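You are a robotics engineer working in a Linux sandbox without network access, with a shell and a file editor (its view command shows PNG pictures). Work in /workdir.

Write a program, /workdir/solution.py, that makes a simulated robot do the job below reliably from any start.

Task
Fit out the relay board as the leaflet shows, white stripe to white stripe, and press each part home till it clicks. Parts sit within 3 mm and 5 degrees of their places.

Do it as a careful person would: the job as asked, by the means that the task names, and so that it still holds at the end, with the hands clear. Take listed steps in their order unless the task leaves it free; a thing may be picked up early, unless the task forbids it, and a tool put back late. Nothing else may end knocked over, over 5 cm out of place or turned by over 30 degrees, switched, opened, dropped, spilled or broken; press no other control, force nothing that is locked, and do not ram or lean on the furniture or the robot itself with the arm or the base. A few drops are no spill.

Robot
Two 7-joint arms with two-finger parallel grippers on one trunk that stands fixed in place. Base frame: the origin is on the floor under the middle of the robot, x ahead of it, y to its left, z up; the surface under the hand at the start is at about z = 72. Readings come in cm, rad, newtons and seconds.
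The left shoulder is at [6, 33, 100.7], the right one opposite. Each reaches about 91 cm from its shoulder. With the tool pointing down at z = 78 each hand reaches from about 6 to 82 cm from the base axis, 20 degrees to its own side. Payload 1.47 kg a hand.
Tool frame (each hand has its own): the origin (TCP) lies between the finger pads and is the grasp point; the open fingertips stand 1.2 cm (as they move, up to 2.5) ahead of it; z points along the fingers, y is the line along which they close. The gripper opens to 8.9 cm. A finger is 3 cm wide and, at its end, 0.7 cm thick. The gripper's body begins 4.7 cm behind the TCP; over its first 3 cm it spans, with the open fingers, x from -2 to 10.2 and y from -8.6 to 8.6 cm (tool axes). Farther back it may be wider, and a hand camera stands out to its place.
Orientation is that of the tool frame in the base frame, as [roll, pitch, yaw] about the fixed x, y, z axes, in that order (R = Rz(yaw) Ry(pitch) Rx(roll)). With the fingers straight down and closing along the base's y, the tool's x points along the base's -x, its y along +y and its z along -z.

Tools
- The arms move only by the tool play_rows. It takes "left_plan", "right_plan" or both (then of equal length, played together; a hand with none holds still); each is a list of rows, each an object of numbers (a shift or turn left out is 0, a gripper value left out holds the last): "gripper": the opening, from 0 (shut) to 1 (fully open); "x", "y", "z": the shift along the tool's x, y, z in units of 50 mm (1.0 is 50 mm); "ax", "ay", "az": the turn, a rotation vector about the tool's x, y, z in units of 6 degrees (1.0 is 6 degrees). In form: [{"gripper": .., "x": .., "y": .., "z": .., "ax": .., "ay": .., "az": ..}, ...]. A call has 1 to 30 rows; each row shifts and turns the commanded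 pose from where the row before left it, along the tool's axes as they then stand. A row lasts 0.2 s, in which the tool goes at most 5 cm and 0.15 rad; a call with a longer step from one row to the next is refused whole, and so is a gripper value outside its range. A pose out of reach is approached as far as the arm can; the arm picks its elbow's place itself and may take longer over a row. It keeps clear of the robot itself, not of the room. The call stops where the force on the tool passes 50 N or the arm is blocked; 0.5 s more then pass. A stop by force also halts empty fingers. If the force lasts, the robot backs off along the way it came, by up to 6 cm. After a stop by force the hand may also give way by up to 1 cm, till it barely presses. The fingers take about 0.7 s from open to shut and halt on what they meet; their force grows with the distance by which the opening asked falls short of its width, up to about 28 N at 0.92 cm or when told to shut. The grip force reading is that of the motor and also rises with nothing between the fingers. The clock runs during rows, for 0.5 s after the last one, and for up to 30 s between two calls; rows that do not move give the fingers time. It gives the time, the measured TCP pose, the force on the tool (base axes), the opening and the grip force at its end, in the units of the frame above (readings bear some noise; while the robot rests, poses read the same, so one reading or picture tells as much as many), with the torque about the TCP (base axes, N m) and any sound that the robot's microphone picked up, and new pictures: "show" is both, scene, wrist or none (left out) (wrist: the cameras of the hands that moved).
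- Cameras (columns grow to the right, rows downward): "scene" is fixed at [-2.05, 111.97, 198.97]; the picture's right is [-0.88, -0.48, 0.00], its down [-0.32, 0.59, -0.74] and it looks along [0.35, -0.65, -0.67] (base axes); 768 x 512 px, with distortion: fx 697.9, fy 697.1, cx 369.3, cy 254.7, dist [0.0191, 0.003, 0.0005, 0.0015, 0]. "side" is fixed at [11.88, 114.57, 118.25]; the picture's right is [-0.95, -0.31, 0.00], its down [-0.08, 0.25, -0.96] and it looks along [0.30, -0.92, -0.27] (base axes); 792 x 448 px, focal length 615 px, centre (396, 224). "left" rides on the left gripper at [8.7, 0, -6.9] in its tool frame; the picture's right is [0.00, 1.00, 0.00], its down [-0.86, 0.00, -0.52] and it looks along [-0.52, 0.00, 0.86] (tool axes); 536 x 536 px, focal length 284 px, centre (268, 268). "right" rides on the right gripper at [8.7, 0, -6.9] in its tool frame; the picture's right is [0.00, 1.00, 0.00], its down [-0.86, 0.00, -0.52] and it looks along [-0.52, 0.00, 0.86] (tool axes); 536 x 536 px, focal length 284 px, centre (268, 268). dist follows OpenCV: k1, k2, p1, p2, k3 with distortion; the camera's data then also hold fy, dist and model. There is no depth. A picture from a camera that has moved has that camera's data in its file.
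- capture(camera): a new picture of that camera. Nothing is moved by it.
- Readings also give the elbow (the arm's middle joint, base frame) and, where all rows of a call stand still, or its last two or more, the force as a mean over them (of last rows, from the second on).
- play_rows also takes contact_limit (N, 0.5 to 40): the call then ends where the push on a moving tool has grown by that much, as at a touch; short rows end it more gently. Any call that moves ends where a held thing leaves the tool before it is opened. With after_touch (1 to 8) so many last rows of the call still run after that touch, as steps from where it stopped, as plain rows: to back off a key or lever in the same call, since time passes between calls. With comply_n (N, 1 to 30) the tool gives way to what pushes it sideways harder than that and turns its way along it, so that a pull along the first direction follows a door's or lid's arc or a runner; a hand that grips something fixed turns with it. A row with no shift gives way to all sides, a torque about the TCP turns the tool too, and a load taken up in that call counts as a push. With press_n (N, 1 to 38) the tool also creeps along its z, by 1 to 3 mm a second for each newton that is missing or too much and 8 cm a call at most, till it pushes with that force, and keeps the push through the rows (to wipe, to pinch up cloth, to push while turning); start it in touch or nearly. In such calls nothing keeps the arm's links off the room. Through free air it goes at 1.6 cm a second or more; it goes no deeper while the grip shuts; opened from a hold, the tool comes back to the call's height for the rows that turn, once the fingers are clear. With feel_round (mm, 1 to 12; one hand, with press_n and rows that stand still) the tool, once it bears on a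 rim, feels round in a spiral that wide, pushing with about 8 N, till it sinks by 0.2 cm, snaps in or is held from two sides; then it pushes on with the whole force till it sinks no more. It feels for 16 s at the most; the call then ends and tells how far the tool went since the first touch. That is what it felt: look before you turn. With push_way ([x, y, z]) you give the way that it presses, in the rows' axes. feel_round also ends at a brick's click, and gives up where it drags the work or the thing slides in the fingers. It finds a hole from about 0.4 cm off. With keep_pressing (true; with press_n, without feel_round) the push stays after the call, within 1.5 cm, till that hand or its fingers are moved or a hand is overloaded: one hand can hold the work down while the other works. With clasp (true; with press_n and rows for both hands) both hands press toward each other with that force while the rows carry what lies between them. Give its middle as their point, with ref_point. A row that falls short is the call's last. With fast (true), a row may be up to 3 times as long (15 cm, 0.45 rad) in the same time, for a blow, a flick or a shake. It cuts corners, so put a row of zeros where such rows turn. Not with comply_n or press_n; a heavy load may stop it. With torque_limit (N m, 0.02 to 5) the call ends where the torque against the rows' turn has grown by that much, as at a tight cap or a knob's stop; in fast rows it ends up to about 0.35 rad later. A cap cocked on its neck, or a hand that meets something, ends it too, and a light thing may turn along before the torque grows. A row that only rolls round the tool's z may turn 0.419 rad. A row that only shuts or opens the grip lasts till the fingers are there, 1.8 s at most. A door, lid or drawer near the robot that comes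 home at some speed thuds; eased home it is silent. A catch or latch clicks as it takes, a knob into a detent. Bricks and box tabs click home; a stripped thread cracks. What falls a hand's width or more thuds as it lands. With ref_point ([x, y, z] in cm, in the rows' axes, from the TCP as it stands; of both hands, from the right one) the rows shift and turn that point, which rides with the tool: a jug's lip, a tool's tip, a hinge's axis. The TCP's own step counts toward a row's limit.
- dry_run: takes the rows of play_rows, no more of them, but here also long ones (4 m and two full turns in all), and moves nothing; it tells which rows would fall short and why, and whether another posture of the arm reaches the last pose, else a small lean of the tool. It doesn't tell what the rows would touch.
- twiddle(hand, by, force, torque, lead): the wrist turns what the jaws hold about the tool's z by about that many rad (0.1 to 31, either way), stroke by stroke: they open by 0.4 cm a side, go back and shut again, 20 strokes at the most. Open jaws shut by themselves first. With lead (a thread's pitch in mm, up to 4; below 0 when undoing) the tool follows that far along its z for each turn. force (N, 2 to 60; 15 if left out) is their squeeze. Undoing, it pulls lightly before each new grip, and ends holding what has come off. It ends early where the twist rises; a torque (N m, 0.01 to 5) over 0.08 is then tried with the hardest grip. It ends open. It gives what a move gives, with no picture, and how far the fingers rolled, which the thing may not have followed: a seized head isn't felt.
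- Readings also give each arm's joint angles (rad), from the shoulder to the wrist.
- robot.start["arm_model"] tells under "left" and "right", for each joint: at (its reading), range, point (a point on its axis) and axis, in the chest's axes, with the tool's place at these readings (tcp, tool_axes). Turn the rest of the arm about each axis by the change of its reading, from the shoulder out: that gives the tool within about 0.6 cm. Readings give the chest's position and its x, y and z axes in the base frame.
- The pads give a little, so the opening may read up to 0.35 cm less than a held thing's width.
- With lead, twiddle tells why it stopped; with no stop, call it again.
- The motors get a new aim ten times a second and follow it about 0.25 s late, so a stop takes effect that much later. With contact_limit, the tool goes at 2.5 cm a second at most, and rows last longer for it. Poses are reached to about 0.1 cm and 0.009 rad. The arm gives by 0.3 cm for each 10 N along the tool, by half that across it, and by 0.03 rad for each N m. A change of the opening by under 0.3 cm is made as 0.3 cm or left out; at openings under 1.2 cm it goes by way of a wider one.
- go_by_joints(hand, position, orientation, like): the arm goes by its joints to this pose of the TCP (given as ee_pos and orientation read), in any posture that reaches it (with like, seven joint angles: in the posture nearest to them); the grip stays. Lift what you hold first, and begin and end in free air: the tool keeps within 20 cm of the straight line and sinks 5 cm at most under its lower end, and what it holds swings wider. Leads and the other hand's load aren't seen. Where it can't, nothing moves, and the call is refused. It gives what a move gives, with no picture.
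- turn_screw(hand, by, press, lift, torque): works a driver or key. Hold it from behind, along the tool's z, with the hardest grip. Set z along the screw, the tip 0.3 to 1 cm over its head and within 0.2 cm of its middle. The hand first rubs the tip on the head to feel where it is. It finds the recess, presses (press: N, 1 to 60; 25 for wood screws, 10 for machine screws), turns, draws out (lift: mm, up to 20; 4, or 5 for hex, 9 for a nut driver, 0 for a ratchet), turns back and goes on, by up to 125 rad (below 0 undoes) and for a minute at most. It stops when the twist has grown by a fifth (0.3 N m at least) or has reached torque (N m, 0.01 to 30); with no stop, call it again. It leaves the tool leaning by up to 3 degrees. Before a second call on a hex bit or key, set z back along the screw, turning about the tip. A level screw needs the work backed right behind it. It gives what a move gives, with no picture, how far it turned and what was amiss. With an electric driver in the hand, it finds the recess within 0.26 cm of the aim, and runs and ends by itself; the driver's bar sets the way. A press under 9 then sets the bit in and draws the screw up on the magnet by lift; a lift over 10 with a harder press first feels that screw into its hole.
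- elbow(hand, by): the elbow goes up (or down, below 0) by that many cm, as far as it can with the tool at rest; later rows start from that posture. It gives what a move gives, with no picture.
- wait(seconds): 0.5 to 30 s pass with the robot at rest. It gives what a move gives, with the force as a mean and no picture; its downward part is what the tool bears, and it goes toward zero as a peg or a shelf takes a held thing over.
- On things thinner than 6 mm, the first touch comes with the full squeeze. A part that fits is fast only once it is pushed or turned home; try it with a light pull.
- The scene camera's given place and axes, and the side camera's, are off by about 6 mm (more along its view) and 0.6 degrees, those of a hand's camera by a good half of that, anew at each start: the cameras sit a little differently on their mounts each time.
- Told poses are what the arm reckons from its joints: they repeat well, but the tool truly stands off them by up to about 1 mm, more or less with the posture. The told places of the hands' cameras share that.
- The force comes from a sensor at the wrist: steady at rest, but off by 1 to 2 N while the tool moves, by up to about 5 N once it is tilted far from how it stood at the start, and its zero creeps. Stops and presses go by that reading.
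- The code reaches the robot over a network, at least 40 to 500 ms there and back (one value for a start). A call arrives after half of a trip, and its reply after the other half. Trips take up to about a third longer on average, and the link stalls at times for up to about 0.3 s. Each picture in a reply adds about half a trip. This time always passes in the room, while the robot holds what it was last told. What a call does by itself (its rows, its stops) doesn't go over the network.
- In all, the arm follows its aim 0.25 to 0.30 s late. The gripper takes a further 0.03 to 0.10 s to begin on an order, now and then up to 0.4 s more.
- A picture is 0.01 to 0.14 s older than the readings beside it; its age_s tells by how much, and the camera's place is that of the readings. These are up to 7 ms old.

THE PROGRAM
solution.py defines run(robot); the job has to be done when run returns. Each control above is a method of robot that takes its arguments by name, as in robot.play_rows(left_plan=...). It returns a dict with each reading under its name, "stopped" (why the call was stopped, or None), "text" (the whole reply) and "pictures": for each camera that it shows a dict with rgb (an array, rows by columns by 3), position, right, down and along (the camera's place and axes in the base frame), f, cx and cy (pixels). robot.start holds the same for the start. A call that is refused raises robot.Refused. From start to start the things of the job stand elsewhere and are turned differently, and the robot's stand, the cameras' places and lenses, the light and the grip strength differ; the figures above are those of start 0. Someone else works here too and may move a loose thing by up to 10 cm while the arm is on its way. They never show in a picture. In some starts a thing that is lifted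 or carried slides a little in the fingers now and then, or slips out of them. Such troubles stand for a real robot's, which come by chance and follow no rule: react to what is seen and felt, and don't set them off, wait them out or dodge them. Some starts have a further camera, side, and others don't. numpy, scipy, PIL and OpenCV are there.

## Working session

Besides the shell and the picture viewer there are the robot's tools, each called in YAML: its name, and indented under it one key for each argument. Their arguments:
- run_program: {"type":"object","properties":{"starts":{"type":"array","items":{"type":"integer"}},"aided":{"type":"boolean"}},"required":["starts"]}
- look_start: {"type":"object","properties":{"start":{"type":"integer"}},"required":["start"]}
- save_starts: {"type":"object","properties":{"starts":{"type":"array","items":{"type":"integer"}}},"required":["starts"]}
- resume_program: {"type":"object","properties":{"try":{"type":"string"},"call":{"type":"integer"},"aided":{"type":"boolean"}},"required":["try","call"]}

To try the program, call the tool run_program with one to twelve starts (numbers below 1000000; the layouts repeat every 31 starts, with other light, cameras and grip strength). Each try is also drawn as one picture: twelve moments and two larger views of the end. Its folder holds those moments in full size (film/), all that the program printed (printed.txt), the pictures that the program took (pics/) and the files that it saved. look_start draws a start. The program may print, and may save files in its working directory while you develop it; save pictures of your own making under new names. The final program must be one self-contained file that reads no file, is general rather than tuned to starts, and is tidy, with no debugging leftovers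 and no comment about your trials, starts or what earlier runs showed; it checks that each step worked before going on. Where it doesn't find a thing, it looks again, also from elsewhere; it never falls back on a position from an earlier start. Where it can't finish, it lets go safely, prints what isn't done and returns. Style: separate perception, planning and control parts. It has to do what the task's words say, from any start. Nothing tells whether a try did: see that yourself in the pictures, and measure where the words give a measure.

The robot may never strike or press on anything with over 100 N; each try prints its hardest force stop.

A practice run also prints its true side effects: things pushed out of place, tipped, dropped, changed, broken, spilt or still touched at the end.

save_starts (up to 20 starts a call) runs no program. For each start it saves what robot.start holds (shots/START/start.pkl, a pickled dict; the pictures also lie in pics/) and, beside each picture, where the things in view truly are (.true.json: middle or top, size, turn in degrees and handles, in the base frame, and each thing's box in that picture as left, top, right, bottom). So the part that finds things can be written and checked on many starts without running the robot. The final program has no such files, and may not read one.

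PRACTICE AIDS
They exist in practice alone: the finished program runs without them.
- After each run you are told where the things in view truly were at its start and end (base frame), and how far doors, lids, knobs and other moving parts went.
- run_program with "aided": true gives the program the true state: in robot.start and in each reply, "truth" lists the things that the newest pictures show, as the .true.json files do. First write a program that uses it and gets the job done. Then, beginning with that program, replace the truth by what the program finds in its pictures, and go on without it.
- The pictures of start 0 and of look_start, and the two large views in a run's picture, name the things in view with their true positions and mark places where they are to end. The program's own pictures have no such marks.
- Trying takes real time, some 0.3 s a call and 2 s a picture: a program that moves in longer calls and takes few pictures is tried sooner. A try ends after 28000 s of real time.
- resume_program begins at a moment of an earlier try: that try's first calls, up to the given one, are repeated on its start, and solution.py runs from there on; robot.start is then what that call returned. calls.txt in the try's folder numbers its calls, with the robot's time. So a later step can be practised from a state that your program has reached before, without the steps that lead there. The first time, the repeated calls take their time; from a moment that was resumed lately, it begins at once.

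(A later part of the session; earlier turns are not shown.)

```bash
cd /workdir; cat dev/src/a_geometry.py dev/src/b_models.py
```

```text
"""Fits out the relay board: red relay, three blue relays, terminal block, fuse, capacitor.

The parts lie on their sides. One hand picks a part up by the pin end of its body and passes it
to the other, which takes it by the top, lines it up with its socket in the wrist camera and
presses it home. Lengths are in cm, forces in N, poses are 4 x 4 matrices.
"""
import copy
import functools
import heapq
import itertools
import re
from collections import namedtuple

import cv2
import numpy as np
from scipy import ndimage
from scipy.optimize import least_squares
from scipy.spatial.transform import Rotation

# ======================================================================================
# Geometry
# ======================================================================================

X, Y, Z = np.eye(3)
SIGNS = np.array(list(itertools.product((-1.0, 1.0), repeat=3)))
Box = namedtuple("Box", "pose half paint")


def unit(v):
    return v / np.maximum(np.linalg.norm(v, axis=-1, keepdims=True), 1e-9)


def frame(rotation=np.eye(3), position=(0, 0, 0)):
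    pose = np.zeros(np.broadcast_shapes(np.shape(rotation)[:-2], np.shape(position)[:-1]) + (4, 4))
    pose[..., :3, :3], pose[..., :3, 3], pose[..., 3, 3] = rotation, position, 1
    return pose


def shift(*position):
    return frame(position=np.ravel(position))


def turn(axis, degrees):
    return frame(Rotation.from_rotvec(np.multiply.outer(np.radians(degrees), axis)).as_matrix())


def twist(vector):
    """The pose for a shift and a rotation vector, given as six numbers."""
    return frame(Rotation.from_rotvec(vector[..., 3:]).as_matrix(), vector[..., :3])


def untwist(pose):
    turned = Rotation.from_matrix(pose[..., :3, :3]).as_rotvec()
    return np.concatenate([pose[..., :3, 3], turned], -1)


def inverse(pose):
    back = np.swapaxes(pose[..., :3, :3], -1, -2)
    return frame(back, -(back @ pose[..., :3, 3:])[..., 0])


def carry(pose, points):
    """Points given in a pose's frame, in the outer frame. Several poses give several sets."""
    origin = pose[..., :3, 3] if pose.ndim == 2 else pose[..., None, :3, 3]
    return points @ np.swapaxes(pose[..., :3, :3], -1, -2) + origin


def apart(a, b):
    """Distance and angle in degrees between two poses."""
    step = untwist(inverse(a) @ b)
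    return np.linalg.norm(step[:3]), np.degrees(np.linalg.norm(step[3:]))


def between(a, b, share):
    return a @ twist(share * untwist(inverse(a) @ b))


def span(x, y, z, paint=None):
    """The box between the given limits."""
    limits = np.array([x, y, z], float)
    return Box(shift(limits.mean(1)), np.abs(limits[:, 1] - limits[:, 0]) / 2, paint)


def placed(pose, boxes, grow=0.0):
    return [Box(pose @ b.pose, b.half + grow, b.paint) for b in boxes]


def box_distance(box, points):
    """Signed distance of points from a box."""
    beyond = np.abs(carry(inverse(box.pose), points)) - box.half
    return np.linalg.norm(np.maximum(beyond, 0), axis=-1) + np.minimum(beyond.max(-1), 0)


def box_skin(box, pitch):
    """Points all over a box's surface."""
    axes = [np.linspace(-1, 1, int(np.ceil(2 * h / pitch)) + 1) for h in box.half]
    grid = np.stack(np.meshgrid(*axes), -1).reshape(-1, 3)
    return carry(box.pose, grid[np.abs(grid).max(1) == 1] * box.half)


def cast(eye, rays, box):
    """How many ray lengths from the eye each ray enters the box; infinite where it misses."""
    start = carry(inverse(box.pose), eye)
    ray = rays @ box.pose[:3, :3] + 1e-9
    a, b = (-box.half - start) / ray, (box.half - start) / ray
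    enter, leave = np.minimum(a, b).max(-1), np.maximum(a, b).min(-1)
    return np.where((enter < leave) & (leave > 0), enter, np.inf)


def hidden(points, eye, boxes):
    """Which points have a box between them and the eye."""
    return np.any([cast(eye, points - eye, box) < 1 for box in boxes], 0)


def box_gap(relative, half_a, half_b):
    """The widest gap that a plane leaves between two boxes; relative is b's pose in a's frame."""
    axes, offset = relative[:, :3, :3], relative[:, :3, 3]
    spread = np.abs(axes)
    gaps = [np.abs(offset) - half_a - (spread * half_b[:, None]).sum(2),
            np.abs((axes * offset[..., None]).sum(1)) - half_b - (spread * half_a[..., None]).sum(1)]
    for i in range(3):
        j, k = (i + 1) % 3, (i + 2) % 3
        reach = half_a[:, [j]] * spread[:, k] + half_a[:, [k]] * spread[:, j]
        reach += np.roll(half_b, 1, 1) * np.roll(spread[:, i], -1, 1)
        reach += np.roll(half_b, -1, 1) * np.roll(spread[:, i], 1, 1)
        distance = np.abs(offset[:, [k]] * axes[:, j] - offset[:, [j]] * axes[:, k])
        sine = np.hypot(axes[:, j], axes[:, k])
        gaps.append(np.where(sine > 0.05, (distance - reach) / np.maximum(sine, 0.05), -np.inf))
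    return np.max(gaps, (0, 2))


def clearance(poses, boxes, obstacles, enough=3.0):
    """For each pose, the gap between the boxes that ride on it and the obstacles, up to enough."""
    riding = poses[:, None] @ np.array([b.pose for b in boxes])
    halves = np.array([b.half for b in boxes])
    least, middles = np.full(len(poses), float(enough)), riding[..., :3, 3]
    if not len(poses):
        return least
    radii, hubs = np.linalg.norm(halves, axis=1) + enough, middles.mean(0)
    strays = np.linalg.norm(middles - hubs, axis=-1).max(0)
    for obstacle in obstacles:
        if (box_distance(obstacle, hubs) > radii + strays).all():
            continue
        pose, box = np.nonzero(box_distance(obstacle, middles) < radii)
        if len(pose):
            relative = inverse(obstacle.pose) @ riding[pose, box]
            np.minimum.at(least, pose, box_gap(relative, obstacle.half[None], halves[box]))
    return least


def climb(score, guesses, spread, rng, rounds=7, size=300):
    """Random search for the pose near the guesses that scores best; spread is six numbers."""
    poses, scores = guesses, score(guesses)
    for scale in np.geomspace(1, 0.06, rounds):
        best = np.argsort(-scores)[:10]
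        moves = twist(rng.normal(size=(size, 6)) * scale * np.array(spread))
        fresh = poses[rng.choice(best, size)] @ moves
        poses, scores = np.r_[poses[best], fresh], np.r_[scores[best], score(fresh)]
    return poses[scores.argmax()], scores.max()


def segment(start, end, pitch=0.25, inset=0.1):
    """Rows of (point, direction) along a straight edge."""
    start, end = np.array(start, float), np.array(end, float)
    count = max(1, round(np.linalg.norm(end - start) / pitch))
    share = inset + (1 - 2 * inset) * (np.arange(count)[:, None] + 0.5) / count
    return np.c_[start + share * (end - start), np.tile(unit(end - start), (count, 1))]


def rectangle(x, y, z, pitch=0.25, inset=0.1):
    """The edges of a level rectangle, counter-clockwise."""
    corners = [(x[1], y[1], z), (x[0], y[1], z), (x[0], y[0], z), (x[1], y[0], z)]
    return np.concatenate([segment(corners[i - 1], corners[i], pitch, inset) for i in range(4)])

# ======================================================================================
# What the things look like
# ======================================================================================

HANDS = ("left", "right")
OTHER = {"left": "right", "right": "left"}
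TABLE_GUESS = 72.0
WORK_AREA = ((20, 95), (-75, 55))
FULL_OPEN = 8.88
PAD_HALF = 1.5

# The board's frame lies level with the socket tops; x points to the sockets' white stripes.
SOCKET_HEIGHT = 2.65
SOCKET_HALF = 1.654
PCB_LEVEL = -1.55
SOCKETS = {"MAIN": (3.3, 8.1), "COIL 1": (3.3, 2.7), "COIL 2": (3.3, -2.7), "COIL 3": (3.3, -8.1),
           "24 V IN": (-3.3, 6.8), "FUSE": (-3.3, 0.0), "4700 uF": (-3.3, -6.8)}
LEAFLET_ORDER = [("red relay", "MAIN"), ("blue relay", "COIL 1"), ("blue relay", "COIL 2"),
                 ("blue relay", "COIL 3"), ("terminal block", "24 V IN"), ("fuse", "FUSE"),
                 ("capacitor", "4700 uF")]
PCB_X, PCB_Y = (-7.25, 7.75), (-11.5, 11.5)
BOARD = [span((-7.7, 8.3), (-13.5, 13.5), (-SOCKET_HEIGHT, -2.25), "grey"),
         span(PCB_X, PCB_Y, (PCB_LEVEL - 0.16, PCB_LEVEL), "pcb")]
BOARD += [span((x - SOCKET_HALF, x + SOCKET_HALF), (y - SOCKET_HALF, y + SOCKET_HALF),
               (PCB_LEVEL, 0), "socket") for x, y in SOCKETS.values()]

# The holders' and the leaflet's frames lie on the table, the leaflet's at the middle of its foot.
HOLDER = span((-6.25, 6.25), (-5.5, 5.5), (0, 1.6), "holder")
LEAFLET_SLOPE = turn(Y, 27)
LEAFLET, = placed(LEAFLET_SLOPE, [span((0, 14), (-21, 21), (0, 30), "clutter")])
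CLUTTER_HEIGHT = 7.0


def board_outline():
    """Rows of (point, direction, sign); the sign is 1 where the left side is the brighter."""
    rows = [(rectangle(PCB_X, PCB_Y, PCB_LEVEL, 1.2), 0)]
    for name, (x, y) in SOCKETS.items():
        across = (y - SOCKET_HALF, y + SOCKET_HALF)
        rows.append((rectangle((x - SOCKET_HALF, x + SOCKET_HALF), across, 0, 0.6), 0))
        if name != "FUSE":
            rows.append((rectangle((x + 1.26, x + 1.632), (y - 1.318, y + 1.318), 0.01, 0.45), 1))
    return np.concatenate([np.c_[edge, np.full(len(edge), sign)] for edge, sign in rows])


BOARD_OUTLINE = board_outline()


def fingertip(width):
    """How far the fingertips stand ahead of the TCP at this opening."""
    return np.sqrt(5.5 ** 2 - (width / 2 - 0.8935) ** 2) - 3.004


def finger_boxes(width):
    tip, inner, boxes = fingertip(width), width / 2, []
    for half, y, z in ((PAD_HALF, (inner, inner + 0.7), (tip - 3.7, tip)),
                       (0.9, (inner + 0.7, inner + 1.4), (tip - 3.7, tip - 0.75)),
                       (1.5, (inner + 0.4, inner + 2.2), (tip - 5.0, tip - 3.7)),
                       (1.7, (inner + 0.2, inner + 3.6), (tip - 6.4, tip - 5.0)),
                       (1.9, (inner * 0.7, max(6.4, inner + 4.1)), (-9.0, tip - 6.4))):
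        boxes += [span((-half, half), np.multiply(side, y), z, "hand") for side in (1, -1)]
    return boxes


HAND_BODY = [span((-2.0, 2.0), (-5.2, 5.2), (-7.0, -4.7), "hand"),
             span((-3.75, 3.75), (-5.2, 5.2), (-15.0, -7.0), "hand"),
             span((-6.0, -3.75), (-1.8, 1.8), (-15.0, -8.3), "hand")]
HAND_CAMERA = span((3.75, 11.2), (-2.4, 2.4), (-11.0, -4.7), "hand")


def hand_boxes(width):
    return finger_boxes(width) + HAND_BODY + [HAND_CAMERA]



def pad_outline():
    """Edges of the open fingers that stand out in the hand's own camera."""
    y, z = FULL_OPEN / 2, fingertip(FULL_OPEN)
    edges = np.r_[segment((-1.1, y + 0.068, z), (1.0, y + 0.068, z)),
                  segment((-1.5, y + 0.028, z - 3.0), (-1.5, y + 0.028, z - 0.4)),
                  segment((1.5, y + 0.62, z - 0.123), (1.5, y + 0.3, z - 0.123), 0.1),
                  segment((1.5, y + 0.763, z - 0.9), (1.5, y + 0.763, z - 0.1))]
    return np.c_[np.r_[edges, edges * [1, -1, 1, 1, -1, 1]], np.zeros(2 * len(edges))]


BLADE_LENGTH = 1.1
BODY, GREY = 0, 1


class Kind:
    """A kind of part. Its frame lies in the body's middle; z points to its top, x to its stripe.

    half is the body's half size. Blades are (x, y, half size in x, half size in y). rolls are the
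    turns about z that leave the body as it is, which only the stripe tells apart. covers is how
    much of the body the pads take at the pin end and at the top.
    """

    def __init__(self, name, paint, half, blades, rolls, covers, **details):
        self.name, self.paint, self.half, self.covers = name, paint, np.array(half), covers
        self.rolls, self.round = np.array(rolls), len(rolls) > 4
        x, y, self.top = half
        self.blades = [span((a - dx, a + dx), (b - dy, b + dy), (-self.top - BLADE_LENGTH, -self.top),
                            "part") for a, b, dx, dy in blades]
        self.hull = [Box(np.eye(4), self.half, "part")]
        self.edges, self.skin = [], []
        if self.round:
            self.shape_can(**details)
        else:
            self.shape_block(**details)
        for blade in self.blades:
            self.add_box(blade, GREY, 0.25)
        self.edges, self.skin = np.concatenate(self.edges), np.concatenate(self.skin)
        self.boxes = self.hull + self.blades
        self.corners = np.concatenate([carry(b.pose, SIGNS * b.half) for b in self.boxes])

    def add_edges(self, edges, sign=0):
        self.edges.append(np.c_[edges, np.full(len(edges), sign)])

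    def add_skin(self, points, normals, area, paint):
        """Rows of (point, normal times area, paint)."""
        self.skin.append(np.c_[points, np.broadcast_to(normals * area, points.shape),
                               np.full(len(points), paint)])

    def add_box(self, box, paint, pitch=0.4, lids=(1, -1)):
        faces = [(axis, side) for axis in (0, 1) for side in (1, -1)] + [(2, side) for side in lids]
        for axis, side in faces:
            area = 4 * np.prod(np.delete(box.half, axis))
            if area > 0.2:
                counts = np.ceil(2 * box.half / pitch)
                axes = [(2 * np.arange(n) + 1) / n - 1 for n in counts]
                axes[axis] = [side]
                grid = np.stack(np.meshgrid(*axes), -1).reshape(-1, 3) * box.half
                self.add_skin(carry(box.pose, grid), side * np.eye(3)[axis], area / len(grid), paint)
        corners = carry(box.pose, SIGNS * box.half)
        for i, j in itertools.combinations(range(8), 2):
            along = np.nonzero(SIGNS[i] != SIGNS[j])[0]
            if len(along) == 1 and box.half[along[0]] > 0.15:
                if along[0] == 2 or SIGNS[i, 2] in lids or SIGNS[i, 2] > 0:
                    self.add_edges(segment(corners[i], corners[j], 0.22))

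    def shape_block(self, stripe=None, base=0.0, rim=None):
        x, y, top = self.half
        shoulder = top - (rim[2] if rim else 0)
        self.add_box(span((-x, x), (-y, y), (base - top, shoulder)), BODY,
                     lids=[1] * (not rim) + [-1] * (not base))
        if base:
            self.add_box(span((-x, x), (-y, y), (-top, base - top)), GREY, lids=[-1])
        if rim:
            self.hull.append(span((-rim[0], rim[0]), (-rim[1], rim[1]), (shoulder, top), "part"))
            self.add_box(self.hull[-1], BODY)
        self.stripe = np.zeros((0, 6))
        if stripe:
            across, along = stripe[:2], (-stripe[2], stripe[2])
            self.add_edges(rectangle(across, along, top, 0.22), 1)
            line = segment((np.mean(across), along[0], top), (np.mean(across), along[1], top), 0.2)
            self.stripe = np.c_[line[:, :3], np.tile(Z, (len(line), 1))]

    def shape_can(self, stripe, chamfer, disc):
        radius, _, top = self.half
        facet = [radius * np.cos(np.pi / 16), radius * np.sin(np.pi / 16), top]
        self.hull = [Box(turn(Z, angle), np.array(facet), "part") for angle in np.arange(0, 180, 22.5)]
        out = turn(Z, np.arange(5, 360, 10))[:, :3, 0]
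        for ring, z, sign in ((radius, -top, 0), (radius - chamfer, top - chamfer, 0), (disc, top, 1)):
            self.add_edges(np.c_[ring * out + z * Z, np.cross(Z, out)], sign)
        for ring, z, area in ((0.4 * radius, -top, 0.2), (0.8 * radius, -top, 0.39), (radius, top, 0.15)):
            self.add_skin(ring * out[::3] + z * Z, np.sign(z) * Z, area, GREY)
        for z in np.linspace(-0.9, 0.9, 10) * top:
            self.add_skin(radius * out[::2] + z * Z, out[::2], 4 * np.pi * radius * top / 180, GREY)
        for side in (1, -1):
            foot = radius * turn(Z, side * stripe)[:3, 0]
            ends = [foot - top * Z, foot + (top - 3 * chamfer) * Z, foot * disc / radius + top * Z]
            self.add_edges(segment(*ends[:2][::side], 0.25), 1)
            self.add_edges(segment(*[end + chamfer * Z for end in ends[1:][::side]], 0.1, 0.2), 1)
        out = turn(Z, np.linspace(-0.85, 0.85, 7) * stripe)[:, :3, 0]
        self.stripe = np.concatenate([np.c_[radius * out + z * top * Z, out] for z in (-0.6, 0, 0.6)]
                                     + [np.c_[(radius + disc) / 2 * out + top * Z, unit(out / 3 + Z)]])

    def outline(self, eye):
        """The edges that show from an eye given in the part's frame."""
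        core = placed(np.eye(4), self.hull, -0.1 if self.round else -0.015)
        edges = self.edges[~hidden(self.edges[:, :3], eye, core)]
        radius, distance = self.half[0], np.hypot(*eye[:2])
        if not self.round or distance < 1.5 * radius:
            return edges
        angles = np.arctan2(eye[1], eye[0]) + np.array([1, -1]) * np.arccos(radius / distance)
        feet = radius * turn(Z, np.degrees(angles))[:, :3, 0]
        sides = np.concatenate([segment(p - self.top * Z, p + self.top * Z, 0.2) for p in feet])
        return np.r_[edges, np.c_[sides, np.zeros(len(sides))]]


RELAY = dict(half=(1.38, 1.38, 1.34), rolls=(0, 90, 180, 270), covers=(1.2, 1.1), base=0.25,
             stripe=(0.72, 1.2, 1.2),
             blades=[(0.87, 0, 0.04, 0.315), (0, 0.84, 0.315, 0.04), (0, -0.84, 0.315, 0.04),
                     (-0.7, 0, 0.315, 0.04)])
KINDS = {kind.name: kind for kind in (
    Kind("red relay", "red", **RELAY),
    Kind("blue relay", "blue", **RELAY),
    Kind("terminal block", "green", (0.725, 1.293, 1.045), rolls=(0, 180), covers=(0.8, 0.9),
         blades=[(0.27, 0, 0.04, 0.2), (-0.15, 0.8, 0.2, 0.04), (-0.15, -0.8, 0.2, 0.04)],
         stripe=(0.38, 0.64, 1.17)),
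    Kind("fuse", "yellow", (0.4, 1.44, 1.085), rolls=(0, 180), covers=(0.9, 0.9),
         blades=[(0, 0.8, 0.04, 0.4), (0, -0.8, 0.04, 0.4)], rim=(0.595, 1.48, 0.38)),
    Kind("capacitor", "grey", (1.49, 1.49, 1.99), rolls=range(0, 360, 4), covers=(2.0, 1.6),
         blades=[(0, 0.5, 0.25, 0.04), (0, -0.6, 0.04, 0.25)], stripe=27, chamfer=0.06, disc=1.175))}
```

```bash
cd /workdir; cat dev/src/c_vision.py dev/src/d_room.py
```

```text
# ======================================================================================
# Perception: pictures and edge fitting
# ======================================================================================


PALM_ROW = 450
# A paint's direction among the tints (red against green, blue against green), and its depth.
PAINTS = {"red": ((0.99, -0.15), 0.45, 9), "blue": ((-0.62, 0.78), 0.22, 9),
          "yellow": ((0.15, -0.99), 0.48, 9), "green": ((-0.84, -0.54), 0.22, 9),
          "brown": ((0.74, -0.67), 0.09, 0.55)}


class Camera:
    """A wrist camera: the correction of its told place, and the tint it gives to grey things."""

    def __init__(self):
        self.mount = np.eye(4)
        self.tint = np.zeros(3, np.float32)


class View:
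    """One wrist picture, with the hands as they stood when it was taken."""

    def __init__(self, hand, camera, picture, tools, widths):
        self.hand, self.camera, self.raw, self.tool = hand, camera, picture["rgb"], tools[hand]
        axes = np.c_[picture["right"], picture["down"], picture["along"]]
        self.told = frame(Rotation.from_matrix(axes).as_matrix(), picture["position"])
        self.focal = picture["f"]
        self.centre = np.array([picture["cx"], picture["cy"]]) - 0.5
        self.size = np.array([self.raw.shape[1], PALM_ROW])
        self.hands = placed(tools[hand], finger_boxes(widths[hand]))
        self.hands += placed(tools[OTHER[hand]], hand_boxes(widths[OTHER[hand]]))

    @property
    def pose(self):
        return self.told @ self.camera.mount

    @property
    def eye(self):
        return self.pose[:3, 3]

    def pixels(self, seen):
        """Where points given in the camera's frame fall in the picture."""
        return self.centre + self.focal * seen[..., :2] / np.maximum(seen[..., 2:], 0.3)

    def project(self, points):
        return self.pixels(carry(inverse(self.pose), points))

    def inside(self, pixels, margin=0):
        return ((pixels >= margin) & (pixels < self.size - margin)).all(-1)

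    def colours(self):
        """Red and blue against green, and brightness, all on a log scale."""
        smooth = cv2.GaussianBlur(self.raw[:PALM_ROW].astype(np.float32), (0, 0), 0.8)
        red, green, blue = cv2.split(np.log(smooth + 6))
        return np.dstack([red - green, blue - green, (red + green + blue) / 3]) - self.camera.tint

    def silhouette(self, boxes, grow=0.0):
        """Mask of the pixels that the boxes cover."""
        canvas = np.zeros(self.size[::-1], np.uint8)
        for box in placed(inverse(self.pose), boxes, grow):
            seen = box_skin(box, 6.0)
            corners = self.pixels(seen[seen[:, 2] > 0.5])
            if len(corners) > 2:
                hull = cv2.convexHull(np.clip(corners * 8, -3e4, 3e4).astype(np.int32))
                cv2.fillConvexPoly(canvas, hull, 1, shift=3)
        return canvas > 0


def lookup(image, pixels, smooth=cv2.INTER_LINEAR):
    """An image's values at the given pixels; zero outside."""
    flat = pixels.reshape(len(pixels), -1, 2).astype(np.float32)
    return cv2.remap(image, flat, None, smooth).reshape(pixels.shape[:-1] + image.shape[2:])


def likeness(colours, paint):
    """How well colours suit a paint, from 0 to 1."""
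    red, blue = colours[..., 0], colours[..., 1]
    if paint == "grey":
        return np.clip((0.27 - np.hypot(red, blue)) / 0.13, 0, 1)
    (a, b), least, most = PAINTS[paint]
    depth, aside = a * red + b * blue, np.abs(a * blue - b * red)
    margin = np.min([depth - least, most - depth, 0.07 + 0.35 * depth - aside], 0)
    return np.clip(0.5 + margin / 0.1, 0, 1)


def find_edges(view, pixels, along, sign, reach):
    """Offset and strength of the best edge across each given bit of outline."""
    across = np.c_[along[:, 1], -along[:, 0]]
    steps = np.arange(-reach - 1.5, reach + 1.51, 0.25)
    line = pixels[:, None] + steps[:, None] * across[:, None]
    image = view.raw.astype(np.float32)
    profile = sum(lookup(image, line + k * along[:, None], cv2.INTER_CUBIC) for k in (-1, 0, 1)) / 3
    slope = 4 * ndimage.gaussian_filter1d(profile, 2.5, axis=1, order=1)
    height = np.where(sign[:, None] == 0, np.linalg.norm(slope, axis=2),
                      np.maximum(0, slope.sum(2) / 1.73 * sign[:, None]))
    middle, steps = height[:, 1:-1], steps[1:-1]
    peak = (middle > height[:, :-2]) & (middle >= height[:, 2:]) & (np.abs(steps) <= reach)
    merit = np.where(peak, np.sqrt(middle) * np.exp(-(steps / reach) ** 2), 0)
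    best, rows = merit.argmax(1), np.arange(len(pixels))
    a, b, c = (height[rows, best + k] for k in range(3))
    offset = steps[best] + 0.125 * (a - c) / np.minimum(a - 2 * b + c, -1e-6)
    contrast = b / (3.0 + 0.04 * profile[rows, best + 1].mean(1))
    return across, offset, np.where(merit.max(1) > 0, np.clip(contrast - 0.5, 0, 1), 0)


def edge_equations(view, pose, outline, reach):
    """For each bit of outline in view: its change with the pose, its offset and its weight."""
    seen_from = inverse(view.pose) @ pose
    seen = carry(seen_from, outline[:, :3])
    pixels = view.pixels(seen)
    along = view.pixels(seen + 0.01 * outline[:, 3:6] @ seen_from[:3, :3].T) - pixels
    usable = view.inside(pixels, reach + 3) & (seen[:, 2] > 2)
    usable &= np.linalg.norm(along, axis=1) * seen[:, 2] > 0.002 * view.focal
    if not usable.any():
        return np.zeros((0, 6)), np.zeros((0, 2)), np.zeros(0), np.zeros(0)
    outline, seen, pixels, along = outline[usable], seen[usable], pixels[usable], unit(along[usable])
    across, offset, weight = find_edges(view, pixels, along, outline[:, 6], reach)
    ray = np.c_[across, -(across * seen[:, :2]).sum(1) / seen[:, 2]] * view.focal / seen[:, 2:]
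    push = ray @ seen_from[:3, :3]
    change = np.c_[push, np.cross(outline[:, :3], push)]
    return change, across * view.focal / seen[:, 2:], offset, weight


Fit = namedtuple("Fit", "pose information support")


def fit_edges(pose, views, outline_of, reaches, leeway, play=0.04):
    """Moves a model till its outline lies on the pictures' edges.

    outline_of(view, pose) gives the bits in sight. leeway is how far the pose may be off, as six
    numbers; play is how far each picture's told place may be. support is the share of the
    outline that ends on an edge.
    """
    first, slips = pose, np.zeros(2 * len(views))
    prior = 1 / np.r_[leeway, np.full(len(slips), play if len(views) > 1 else 1e-4)] ** 2
    for reach in reaches:
        blocks = []
        for i, view in enumerate(views):
            change, slide, offset, weight = edge_equations(view, pose, outline_of(view, pose), reach)
            spread = np.zeros((len(offset), len(slips)))
            spread[:, 2 * i:2 * i + 2] = slide
            blocks.append(np.c_[change, spread, offset, weight])
        table = np.concatenate(blocks)
        change, offset, weight = table[:, :-2], table[:, -2], table[:, -1]
        gone = np.r_[untwist(inverse(first) @ pose), np.zeros(len(slips))]
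        step = np.r_[np.zeros(6), slips]
        for scale in np.geomspace(reach, max(0.4, reach / 4), 4):
            trust = weight / (1 + ((offset - change @ step) / scale) ** 2) ** 2 / 0.7 ** 2
            information = change.T @ (change * trust[:, None]) + np.diag(prior)
            step = np.linalg.solve(information, change.T @ (trust * offset) - prior * gone)
        pose, slips = pose @ twist(step[:6]), step[6:]
    hits = weight * np.exp(-((offset - change @ step) / 0.9) ** 2)
    return Fit(pose, information[:6, :6], hits.sum() / max(len(hits), 20))


def ground_grid(x, y, z, pitch):
    axes = np.meshgrid(np.arange(*x, pitch), np.arange(*y, pitch), indexing="ij")
    return np.stack(np.broadcast_arrays(*axes, z), -1)


# ======================================================================================
# Perception: the board, the cameras' true places and the rest of the table
# ======================================================================================


def pattern_score(views, pattern, blur):
    """A function that tells how well poses of a pattern match the views, up to about 1.

    A pattern has rows of a point, how green it is and how much brighter than its surroundings.
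    """
    cues = []
    for view in views:
        red, blue, bright = cv2.split(view.colours())
        is_open = np.float32(~view.silhouette(view.hands, 0.15))
        green = np.clip(8 * np.minimum(-red - 0.11, 0.05 - blue), -1, 1)
        around = [cv2.GaussianBlur(layer, (0, 0), 4 * blur) for layer in (bright * is_open, is_open)]
        brighter = np.clip(2 * (bright - around[0] / (around[1] + 1e-3)), -1, 1)
        cues.append(cv2.GaussianBlur(np.dstack([green * is_open, brighter * is_open]), (0, 0), blur))

    def score(poses):
        points = carry(poses, pattern[:, :3])
        seen = sum(lookup(cue, view.project(points)) for view, cue in zip(views, cues))
        return (seen * pattern[:, 3:]).sum((1, 2)) / np.abs(pattern[:, 3:]).sum() / len(views)

    return score


def board_pattern():
    flat = ground_grid((-9.0, 9.6), (-13.5, 13.6), PCB_LEVEL, 0.9).reshape(-1, 3)
    off_socket = np.min([box_distance(b, flat) for b in BOARD[2:]], 0) > 0.6
    on_pcb = box_distance(BOARD[1], flat) < 0.01
    rows = [np.c_[flat, 2.0 * on_pcb - 1, 0 * on_pcb][off_socket]]
    for name, (x, y) in SOCKETS.items():
        for dx, dy in itertools.product((-1.446, -0.7, 0.6, 1.446), (-1.1, -0.4, 0.4, 1.1)):
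            bright = 2 * np.sign(dx) if abs(dx) > 1 and name != "FUSE" else 0
            rows.append([[x + dx, y + dy, 0, -2, bright]])
    return np.concatenate(rows)


def rim_pattern(inside, outside):
    """The pattern of a bright thing on the table, from points in and round its outline."""
    return np.concatenate([np.c_[points, np.tile([0, sign / len(points)], (len(points), 1))]
                           for points, sign in ((inside, 1), (outside, -1))])


def fit_board(view, pose, reaches, cover=()):
    """The board's pose as one picture shows it; cover lists boxes that may stand in the way."""
    def outline_of(view, pose):
        boxes = placed(pose, BOARD[2:], -0.02) + placed(np.eye(4), view.hands + list(cover), 0.15)
        return BOARD_OUTLINE[~hidden(carry(pose, BOARD_OUTLINE[:, :3]), view.eye, boxes)]

    return fit_edges(pose, [view], outline_of, reaches, [1, 1, 1, 0.02, 0.02, 0.05])


def sight_board(view, guesses, spread, rng):
    """The fit of the board near the best of the guesses, or None."""
    score = pattern_score([view], board_pattern(), 1.5)
    pose, match = max((climb(score, guess[None], spread, rng) for guess in guesses),
                      key=lambda found: found[1])
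    fit = fit_board(view, pose, (4, 3, 2, 1.5))
    return fit if match > 0.25 and fit.support > 0.5 else None


def find_board(view, rng):
    """The board's pose from one picture, or None."""
    grid = ground_grid(*WORK_AREA, TABLE_GUESS + SOCKET_HEIGHT + PCB_LEVEL, 0.5)
    green = likeness(view.colours(), "green")
    share = ndimage.uniform_filter(lookup(green, view.project(grid)), 32)
    for _ in range(3):
        x, y, _ = grid[np.unravel_index(share.argmax(), share.shape)]
        guesses = shift(x, y, TABLE_GUESS + SOCKET_HEIGHT) @ turn(Z, np.arange(0, 360, 90))
        fit = sight_board(view, guesses, [1.5, 2.5, 0.2, 0, 0, 0.25], rng)
        if fit:
            return fit.pose
        share[np.hypot(grid[..., 0] - x, grid[..., 1] - y) < 12] = 0
    return None


def sight_fingers(views):
    """The fit of a hand's open fingers in the mean of its pictures, which blurs all else."""
    mean = copy.copy(views[0])
    mean.raw = np.mean([view.raw for view in views], 0)
    leeway = [1, 1, 1, 0.03, 0.03, 0.03]
    return fit_edges(mean.tool, [mean], lambda view, pose: pad_outline(), (7, 4, 2), leeway)


def calibrate(views, board, rng):
    """Sets the cameras' mounts and tints from their views of the board; returns its pose."""
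    sightings, cameras = [], {view.hand: view.camera for view in views}

    def note(view, fit, truly):
        seen = inverse(view.pose) @ fit.pose
        lever = np.eye(6)
        lever[:3, 3:] = np.cross(np.eye(3), inverse(seen)[:3, 3])
        arm_error = lever @ np.diag([0.04] * 3 + [0.001] * 3) ** 2 @ lever.T
        weight = np.linalg.cholesky(np.linalg.inv(np.linalg.inv(fit.information) + arm_error)).T
        sightings.append((view, seen, weight, truly))

    def unpack(x):
        return shift(x[:3]) @ turn(Z, np.degrees(x[3])), dict(zip(cameras, twist(x[4:].reshape(-1, 6))))

    def misfit(x):
        board, mounts = unpack(x)
        rows = [weight @ untwist(inverse(view.told @ mounts[view.hand] @ seen) @ truly(board))
                for view, seen, weight, truly in sightings]
        play = x[4:].reshape(-1, 6) / ([0.4] * 3 + [0.007] * 3)
        return np.r_[np.ravel(rows), play.ravel(), (x[2] - SOCKET_HEIGHT - TABLE_GUESS) / 0.04]

    for hand, camera in cameras.items():
        own, greys = [view for view in views if view.hand == hand], []
        fingers = sight_fingers(own)
        if fingers.support > 0.7:
            note(own[0], fingers, lambda board, tool=own[0].tool: tool)
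        for view in own:
            fit = sight_board(view, [board], [0.5, 0.5, 0.3, 0, 0, 0.01], rng)
            if fit:
                note(view, fit, lambda board: board)
                tops = view.project(carry(fit.pose, np.array([(x - 1.2, y - 1, 0) for x, y in SOCKETS.values()])))
                greys += list(lookup(view.colours(), tops[None])[0, view.inside(tops, 3)])
        if greys:
            camera.tint = camera.tint + np.float32(np.median(greys, 0) * [1, 1, 0])
    start = np.r_[untwist(board)[[0, 1, 2, 5]], np.zeros(6 * len(cameras))]
    board, mounts = unpack(least_squares(misfit, start, loss="soft_l1", f_scale=2).x)
    for hand, camera in cameras.items():
        camera.mount = mounts[hand]
    return board


def find_leaflet(views, board, rng):
    """The pose of the leaflet that stands behind the board."""
    def border(grow):
        foot = [(-min(grow, 0), y, 0) for y in np.linspace(-19, 19, 14)]
        sides = [(0, side * (21 + grow), z) for side in (1, -1) for z in np.linspace(1.5, 9, 7)]
        points = carry(LEAFLET_SLOPE, np.array([(0, y, x) for x, y, _ in foot] + sides))
        points[:len(foot), 0] -= max(grow, 0)
        return points

    score = pattern_score(views, rim_pattern(border(-0.6), border(0.8)), 2.0)
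    places = ground_grid((9, 24), (-18, 18), -SOCKET_HEIGHT, 1.0).reshape(-1, 3)
    guesses = board @ frame(position=places)
    return climb(score, guesses, [0.8, 2, 0, 0, 0, 0.06], rng)[0]


def find_holders(views, board, rng):
    """The poses of the white blocks on both sides of the board."""
    x, y, top = HOLDER.half * [1, 1, 2]
    inside = rectangle((0.7 - x, x - 0.7), (0.7 - y, y - 0.7), top, 1.5)[:, :3]
    outside = rectangle((-x - 1.3, x + 1.3), (-y - 1.3, y + 1.3), 0.5, 1.5)[:, :3]
    score = pattern_score(views, rim_pattern(inside, outside), 3.0)
    outline = rectangle((-x, x), (-y, y), top, 0.7)
    outline = np.c_[outline, np.ones(len(outline))]

    def outline_of(view, pose):
        return outline[~hidden(carry(pose, outline[:, :3]), view.eye, view.hands)]

    holders = []
    for across in ((16, 34), (-34, -16)):
        places = ground_grid((-14, 6), across, -SOCKET_HEIGHT, 1.5).reshape(-1, 3)
        guesses = board @ frame(position=places)
        pose, _ = climb(score, guesses, [1, 1, 0, 0, 0, 0.15], rng)
        fit = fit_edges(pose, views, outline_of, (6, 3, 2), [1, 1, 1e-3, 1e-4, 1e-4, 0.1])
        if fit.support > 0.4:
            holders.append(fit.pose)
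    return holders
```

```bash
cd /workdir; cat dev/src/e_parts.py dev/src/f_scene.py
```

```text
# ======================================================================================
# Perception: the parts
# ======================================================================================

SURFACES = ("table", "grey", "pcb", "socket", "holder", "clutter", "hand", "part")
PLAIN_STRIPE = 0.15
COLOUR_BINS = (np.array([-1.5, -2.0, 1.5]), np.array([0.03, 0.03, 0.12]), (100, 100, 36))


class Evidence:
    """What a picture's pixels say for something standing in front of the known things."""

    def __init__(self, view, known, table, place=None, radius=7.0):
        self.view, self.low, high = view, np.zeros(2, int), view.size
        if place is not None:
            middle = view.project(place)
            reach = radius * view.focal / np.linalg.norm(place - view.eye)
            self.low = np.clip(middle - reach, 0, view.size - 8).astype(int)
            high = np.clip(middle + reach, self.low + 8, view.size).astype(int)
        window = np.s_[self.low[1]:high[1], self.low[0]:high[0]]
        pixels = np.stack(np.meshgrid(*map(np.arange, self.low, high)), -1)
        rays = np.dstack([(pixels - view.centre) / view.focal, np.ones(pixels.shape[:2])])
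        rays = rays @ view.pose[:3, :3].T
        self.depth = (view.eye[2] - table) / np.maximum(-rays[..., 2], 1e-3)
        surface = np.zeros(self.depth.shape, int)
        for box in known + view.hands:
            covered = np.nonzero(view.silhouette([box])[window])
            depth = cast(view.eye, rays[covered], box)
            nearer = depth < self.depth[covered]
            covered = covered[0][nearer], covered[1][nearer]
            self.depth[covered], surface[covered] = depth[nearer], SURFACES.index(box.paint)
        self.colours = view.colours()[window]
        self.novelty = np.zeros(surface.shape, np.float32)
        for index in np.unique(surface):
            self.novelty[surface == index] = rarity(self.colours[surface == index])

    def support(self, paint):
        """From -1 where a pixel isn't of this paint to 1 where it is and the background isn't."""
        return likeness(self.colours, paint) * (1 + self.novelty) - 1

    def read(self, points):
        """Rows and columns of the points' pixels, and whether each point is in sight."""
        seen = carry(inverse(self.view.pose), points)
        pixels = np.rint(self.view.pixels(seen) - self.low).astype(int)
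        kept = np.clip(pixels, 0, np.array(self.depth.shape[::-1]) - 1)
        at = kept[..., 1], kept[..., 0]
        return at, (kept == pixels).all(-1) & (seen[..., 2] < self.depth[at] + 0.4) & (seen[..., 2] > 2)


def rarity(colours):
    """Near 1 for the colours that few of the given ones share."""
    low, step, shape = COLOUR_BINS
    bins = np.clip((colours - low) / step, 0, np.array(shape) - 1).astype(int)
    bins -= bins.min(0)
    counts = np.zeros(bins.max(0) + 1, np.float32)
    np.add.at(counts, tuple(bins.T), 1 / (len(bins) * step.prod()))
    density = ndimage.gaussian_filter(counts, (0.8, 0.8, 1.5), mode="constant")[tuple(bins.T)]
    return 1 / (1 + (density / 15) ** 2)


def part_score(kind, evidences):
    """A function that gives, for poses of a part, the area that it explains in each picture."""
    layers = [np.dstack([e.support(kind.paint), e.support("grey")]) for e in evidences]
    points, normals, paints = kind.skin[:, :3], kind.skin[:, 3:6], kind.skin[:, 6].astype(int)
    below = points[:, 2] < -kind.top - 0.01

    def score(poses):
        total, world = [], carry(poses, points)
        for evidence, layer in zip(evidences, layers):
            eye = carry(inverse(poses), evidence.view.eye[None])
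            rays = unit(eye - points)
            area = np.maximum(0, (rays * normals).sum(-1))
            rise = (-kind.top - points[below, 2:]) / np.maximum(rays[:, below, 2:], 1e-3)
            through = points[below, :2] + rise * rays[:, below, :2]
            area[:, below] *= 2 * (np.abs(through) > kind.half[:2]).any(-1)
            at, in_sight = evidence.read(world)
            total.append((area * in_sight * layer[(*at, paints)]).sum(1))
        return np.array(total)

    return score


def vote(kind, evidences, grid, allowed, count):
    """The likeliest places of a part on a grid of points, from how it looks in several views."""
    total, seen = 0, 1.0
    for evidence in evidences:
        at, in_sight = evidence.read(grid)
        total = total + in_sight * np.maximum(evidence.support(kind.paint)[at], 0)
        seen = seen + in_sight
    share = total / seen
    width = 0.55 * np.sqrt(kind.half[1] * kind.top) / 0.5
    blob = ndimage.gaussian_filter(share, (0, width, width))
    blob -= 0.7 * ndimage.gaussian_filter(share, (0, 3 * width, 3 * width))
    blob, places = blob * allowed, []
    while len(places) < count and blob.max() > 0.06:
        places.append(grid[np.unravel_index(blob.argmax(), blob.shape)])
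        blob[np.linalg.norm(grid[..., :2] - places[-1][:2], axis=-1) < 2.5] = 0
    return places


def fit_part(kind, pose, views, known, reaches, leeway=(0.5, 0.5, 0.5, 0.15, 0.15, 0.15)):
    def outline_of(view, pose):
        outline = kind.outline(carry(inverse(pose), view.eye))
        points = carry(pose, outline[:, :3])
        near = [b for b in known + view.hands if b.paint != "pcb"]
        return outline[~hidden(points, view.eye, near)]

    return fit_edges(pose, views, outline_of, reaches, leeway)


def find_stripe(kind, pose, evidences):
    """The pose turned so that x points to the white stripe, and by how much that turn wins."""
    if not len(kind.stripe):
        return pose, 1.0
    poses = pose @ turn(Z, kind.rolls)
    points = carry(poses, kind.stripe[:, :3])
    normals = kind.stripe[:, 3:] @ np.swapaxes(poses[:, :3, :3], 1, 2)
    whites, weights = [], []
    for evidence in evidences:
        at, in_sight = evidence.read(points)
        facing = (unit(evidence.view.eye - points) * normals).sum(-1)
        weight = in_sight * np.clip(4 * facing - 0.8, 0, 1)
        red, blue, bright = np.moveaxis(evidence.colours[at], -1, 0)
        white = bright - (red + blue) / 3 + np.minimum(np.minimum(red, blue), 0)
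        whites.append(white - (white * weight).sum(0) / (weight.sum(0) + 1e-6))
        weights.append(weight)
    white, weight = np.hstack(whites), np.hstack(weights)
    total = weight.sum(1) + 2
    mean = (white * weight).sum(1) / total
    whiteness = mean - 0.6 * np.sqrt(((white - mean[:, None]) ** 2 * weight).sum(1) / total)
    best = whiteness.argmax()
    away = np.abs((kind.rolls - kind.rolls[best] + 180) % 360 - 180) > 45
    lead = whiteness[best] - whiteness[away].max()
    return (poses[best] if lead > PLAIN_STRIPE else pose), lead


Sighting = namedtuple("Sighting", "pose fill support stripe")
QUARTER_TURNS = frame(Rotation.create_group("O").as_matrix())
RESTING_TURNS = (turn(Z, np.arange(0, 360, 15))[:, None] @ np.r_[
    turn(Y, 90) @ turn(Z, np.arange(0, 360, 90)), turn(Y, np.array([0, 180]))]).reshape(-1, 4, 4)
NUDGE = np.array([0.3, 0.3, 0.3, 0.1, 0.1, 0.1])


class Finder:
    """Finds the pose of a part that is near a place in some views."""

    def __init__(self, kind, place, views, known, table, rng):
        self.kind, self.views, self.known, self.table, self.rng = kind, views, known, table, rng
        self.evidences = [Evidence(view, known, table, place) for view in views]
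        self.areas = part_score(kind, self.evidences)

    def score(self, poses):
        sunk = self.table - 0.1 - carry(poses, self.kind.corners)[..., 2].min(1)
        return self.areas(poses).mean(0) - 5 * np.maximum(sunk, 0)

    def polish(self, pose):
        """The sighting that results from laying the outline on the edges near a pose."""
        for reaches in ((4, 2.5), (2, 1.5)):
            pose, stripe = find_stripe(self.kind, pose, self.evidences)
            pose, _, support = fit_part(self.kind, pose, self.views, self.known, reaches)
        fill = self.areas(pose[None])[:, 0] / (4 * self.kind.half[1] * self.kind.top)
        return Sighting(pose, fill, support, stripe)

    def near(self, pose):
        """The sighting near a known pose."""
        found, _ = climb(self.score, pose[None], NUDGE, self.rng, 6, 120)
        return max(map(self.polish, (pose, found)), key=merit)

    def anyhow(self, place):
        """The sighting near a place, whichever way the part lies."""
        guesses = shift(place) @ RESTING_TURNS
        guesses = frame(position=self.rng.normal(size=(len(guesses), 3)) * 0.5) @ guesses
        pose, _ = climb(self.score, guesses, 2 * NUDGE, self.rng, 5, 120)
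        rivals = np.r_[pose @ QUARTER_TURNS, shift(pose[:3, 3]) @ RESTING_TURNS]
        axes = rivals[:, :3, 2]
        sector = np.round(np.arctan2(axes[:, 1], axes[:, 0]) * 4 / np.pi) % 8
        sector = np.where(np.abs(axes[:, 2]) > 0.7, 9 + np.sign(axes[:, 2]), sector)
        firsts = [climb(self.score, rivals[sector == s], NUDGE, self.rng, 3, 60) for s in set(sector)]
        firsts.sort(key=lambda found: -found[1])
        finals = [climb(self.score, p[None], 0.7 * NUDGE, self.rng, 4, 80)[0] for p, _ in firsts[:3]]
        best = max(map(self.polish, finals), key=merit)
        flips = best.pose @ turn(X, 180) @ turn(Z, self.kind.rolls)
        return max(best, self.polish(flips[self.score(flips).argmax()]), key=merit)


def merit(sighting):
    return sighting.fill.mean() + sighting.support


def convincing(sighting):
    return sighting.support > 0.48 and sighting.fill.min() > 0.1 and sighting.fill.mean() > 0.3


def best_views(views, place, known, count):
    """Near views, from different sides, in which nothing known hides a place."""
    around = place + np.r_[np.eye(3), -np.eye(3)[:2]]
    worth, chosen = np.zeros(len(views)), []
    for i, view in enumerate(views):
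        in_sight = view.inside(view.project(around), 8) & ~hidden(around, view.eye, known + view.hands)
        worth[i] = in_sight.mean() ** 3 / np.linalg.norm(view.eye - place)
    rays = unit(np.array([view.eye for view in views]) - place)
    while len(chosen) < count and worth.max() > 0.002:
        chosen.append(worth.argmax())
        worth *= np.minimum(1, np.linalg.norm(rays - rays[chosen[-1]], axis=1) / 0.6)
    return [views[i] for i in chosen]
# ======================================================================================
# Perception: what is known of the table and the things on it
# ======================================================================================


class Part:
    """A part that has been seen: loose on the table, held in a hand or seated."""

    def __init__(self, kind, pose):
        self.kind, self.pose, self.state, self.failures = kind, pose, "loose", 0

    @property
    def place(self):
        return self.pose[:3, 3]

    @property
    def boxes(self):
        return placed(self.pose, self.kind.boxes)


class Room:
    """The board, the parts and all that the arms have to keep clear of."""

    def __init__(self, wall, rng):
        self.wall, self.rng, self.table = wall, rng, TABLE_GUESS
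        self.board, self.fixtures, self.clutter, self.parts = None, [], [], []
        self.unexplored = [span((66, 120), (-80, 80), (0, 100)), self.slab(10)]
        self.grid = ground_grid(*WORK_AREA, self.table, 0.5)
        self.bare = self.seen = np.zeros(self.grid.shape[:2])
        self.in_use = np.ones(self.grid.shape[:2], bool)

    def slab(self, height):
        return span((15, 130), (-100, 130), (0, self.table + height))

    def known(self, but=None):
        """Boxes of the things that pictures are expected to show."""
        parts = [part for part in self.parts if part is not but and part.state != "held"]
        return self.fixtures + [box for part in parts for box in part.boxes]

    def obstacles(self, but=None):
        wall = span((-60, 130), (self.wall - 30, self.wall), (0, 200))
        return self.known(but) + self.clutter + self.unexplored + [wall]

    def seat(self, kind, socket, board=None):
        """The pose of a part that sits in its socket."""
        return (self.board if board is None else board) @ shift(*SOCKETS[socket], kind.top)

    def set_board(self, board):
        self.board, self.table = board, board[2, 3] - SOCKET_HEIGHT
        self.fixtures = placed(board, BOARD) + self.fixtures[len(BOARD):]
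        if self.unexplored:
            behind = board @ shift(10, 0, -SOCKET_HEIGHT) @ LEAFLET_SLOPE
            self.unexplored = placed(behind, [span((0, 30), (-80, 80), (0, 32))]) + [self.slab(7)]

    def find_fixtures(self, views):
        leaflet = find_leaflet(views, self.board, self.rng)
        self.fixtures = placed(self.board, BOARD) + placed(leaflet, [LEAFLET])
        for holder in find_holders(views, self.board, self.rng):
            self.fixtures += placed(holder, [HOLDER])
        self.unexplored = []

    def map_table(self, views):
        """Notes where the table is bare; the wall is at its right end, and the rest is clutter."""
        for view in views:
            is_open = np.float32(~view.silhouette(view.hands + self.known(), 0.3))
            brown = likeness(cv2.GaussianBlur(view.colours(), (0, 0), 1.0), "brown")
            pixels = view.project(self.grid)
            self.seen = self.seen + (lookup(is_open, pixels) > 0.5)
            self.bare = self.bare + (lookup(brown * is_open, pixels) > 0.5)
        x, y = self.grid[..., 0], self.grid[..., 1]
        length = 0.5 * ((self.bare > 0.5 * self.seen) & (x > 32) & (x < 75)).sum(0)
        ends = y[0][(y[0] < self.board[1, 3] - 20) & (length < 8)]
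        self.wall = min(self.wall, ends.max(initial=y.min()))
        explained = y < self.wall + 1
        for box in self.fixtures:
            explained |= box_distance(box, self.grid + 0.1 * Z) < 2
            explained |= box_distance(box, self.grid + 8 * Z) < 0
        cluttered = ndimage.binary_opening((self.bare == 0) & ~explained, np.ones((11, 11)))
        self.in_use, self.clutter = ~ndimage.binary_dilation(cluttered, iterations=3), []
        self.in_use &= y > self.wall + 1
        for j in range(0, cluttered.shape[1], 5):
            strip = cluttered[:, j:j + 5].any(1) & (x[:, 0] > 32)
            for run, in ndimage.find_objects(ndimage.label(strip)[0]):
                self.clutter.append(span(x[[run.start, run.stop - 1], 0], y[0, j] + np.array([0, 2.5]),
                                         (0, self.table + CLUTTER_HEIGHT)))

    def loose(self, kind):
        return [part for part in self.parts if part.kind is kind and part.state == "loose"]

    def missing(self, kind):
        wanted = sum(name == kind.name for name, _ in LEAFLET_ORDER)
        return wanted - sum(part.kind is kind for part in self.parts)

    def finder(self, kind, place, views, but=None):
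        return Finder(kind, place, views, self.known(but), self.table, self.rng)

    def find_parts(self, views):
        """Adds the parts that the views show and that aren't yet listed."""
        for kind in filter(self.missing, KINDS.values()):
            evidences = [Evidence(view, self.known(), self.table) for view in views]
            grid = self.grid + np.multiply.outer(kind.half.min() + np.array([0.3, 1.6, 3]), Z)[:, None, None]
            doubtful = []
            for place in vote(kind, evidences, grid, self.in_use, self.missing(kind) + 4):
                chosen = best_views(views, place, self.known(), 3)
                if self.missing(kind) and len(chosen) > 1 and self.vacant(place):
                    sighting = self.finder(kind, place, chosen).anyhow(place)
                    if convincing(sighting) and sighting.support > 0.6:
                        self.add(kind, sighting.pose)
                    elif convincing(sighting):
                        doubtful.append(sighting)
            for sighting in sorted(doubtful, key=merit, reverse=True):
                self.add(kind, sighting.pose)

    def vacant(self, place):
        return all(box_distance(box, place) > 0.3 for box in self.known())

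    def add(self, kind, pose):
        if self.missing(kind) and self.vacant(pose[:3, 3]):
            self.parts.append(Part(kind, pose))

    def check_parts(self, views, parts, afresh=None):
        """Refits those of the loose parts that the views show, and strikes off any that is gone."""
        for part in [part for part in parts if part.state == "loose"]:
            chosen = best_views(views, part.place, self.known(part), 3)
            if len(chosen) > 1:
                finder = self.finder(part.kind, part.place, chosen, part)
                sighting = finder.near(part.pose)
                if part is afresh or not convincing(sighting):
                    sighting = max(sighting, finder.anyhow(part.place), key=merit)
                part.pose = sighting.pose
                if not convincing(sighting):
                    self.parts.remove(part)
```

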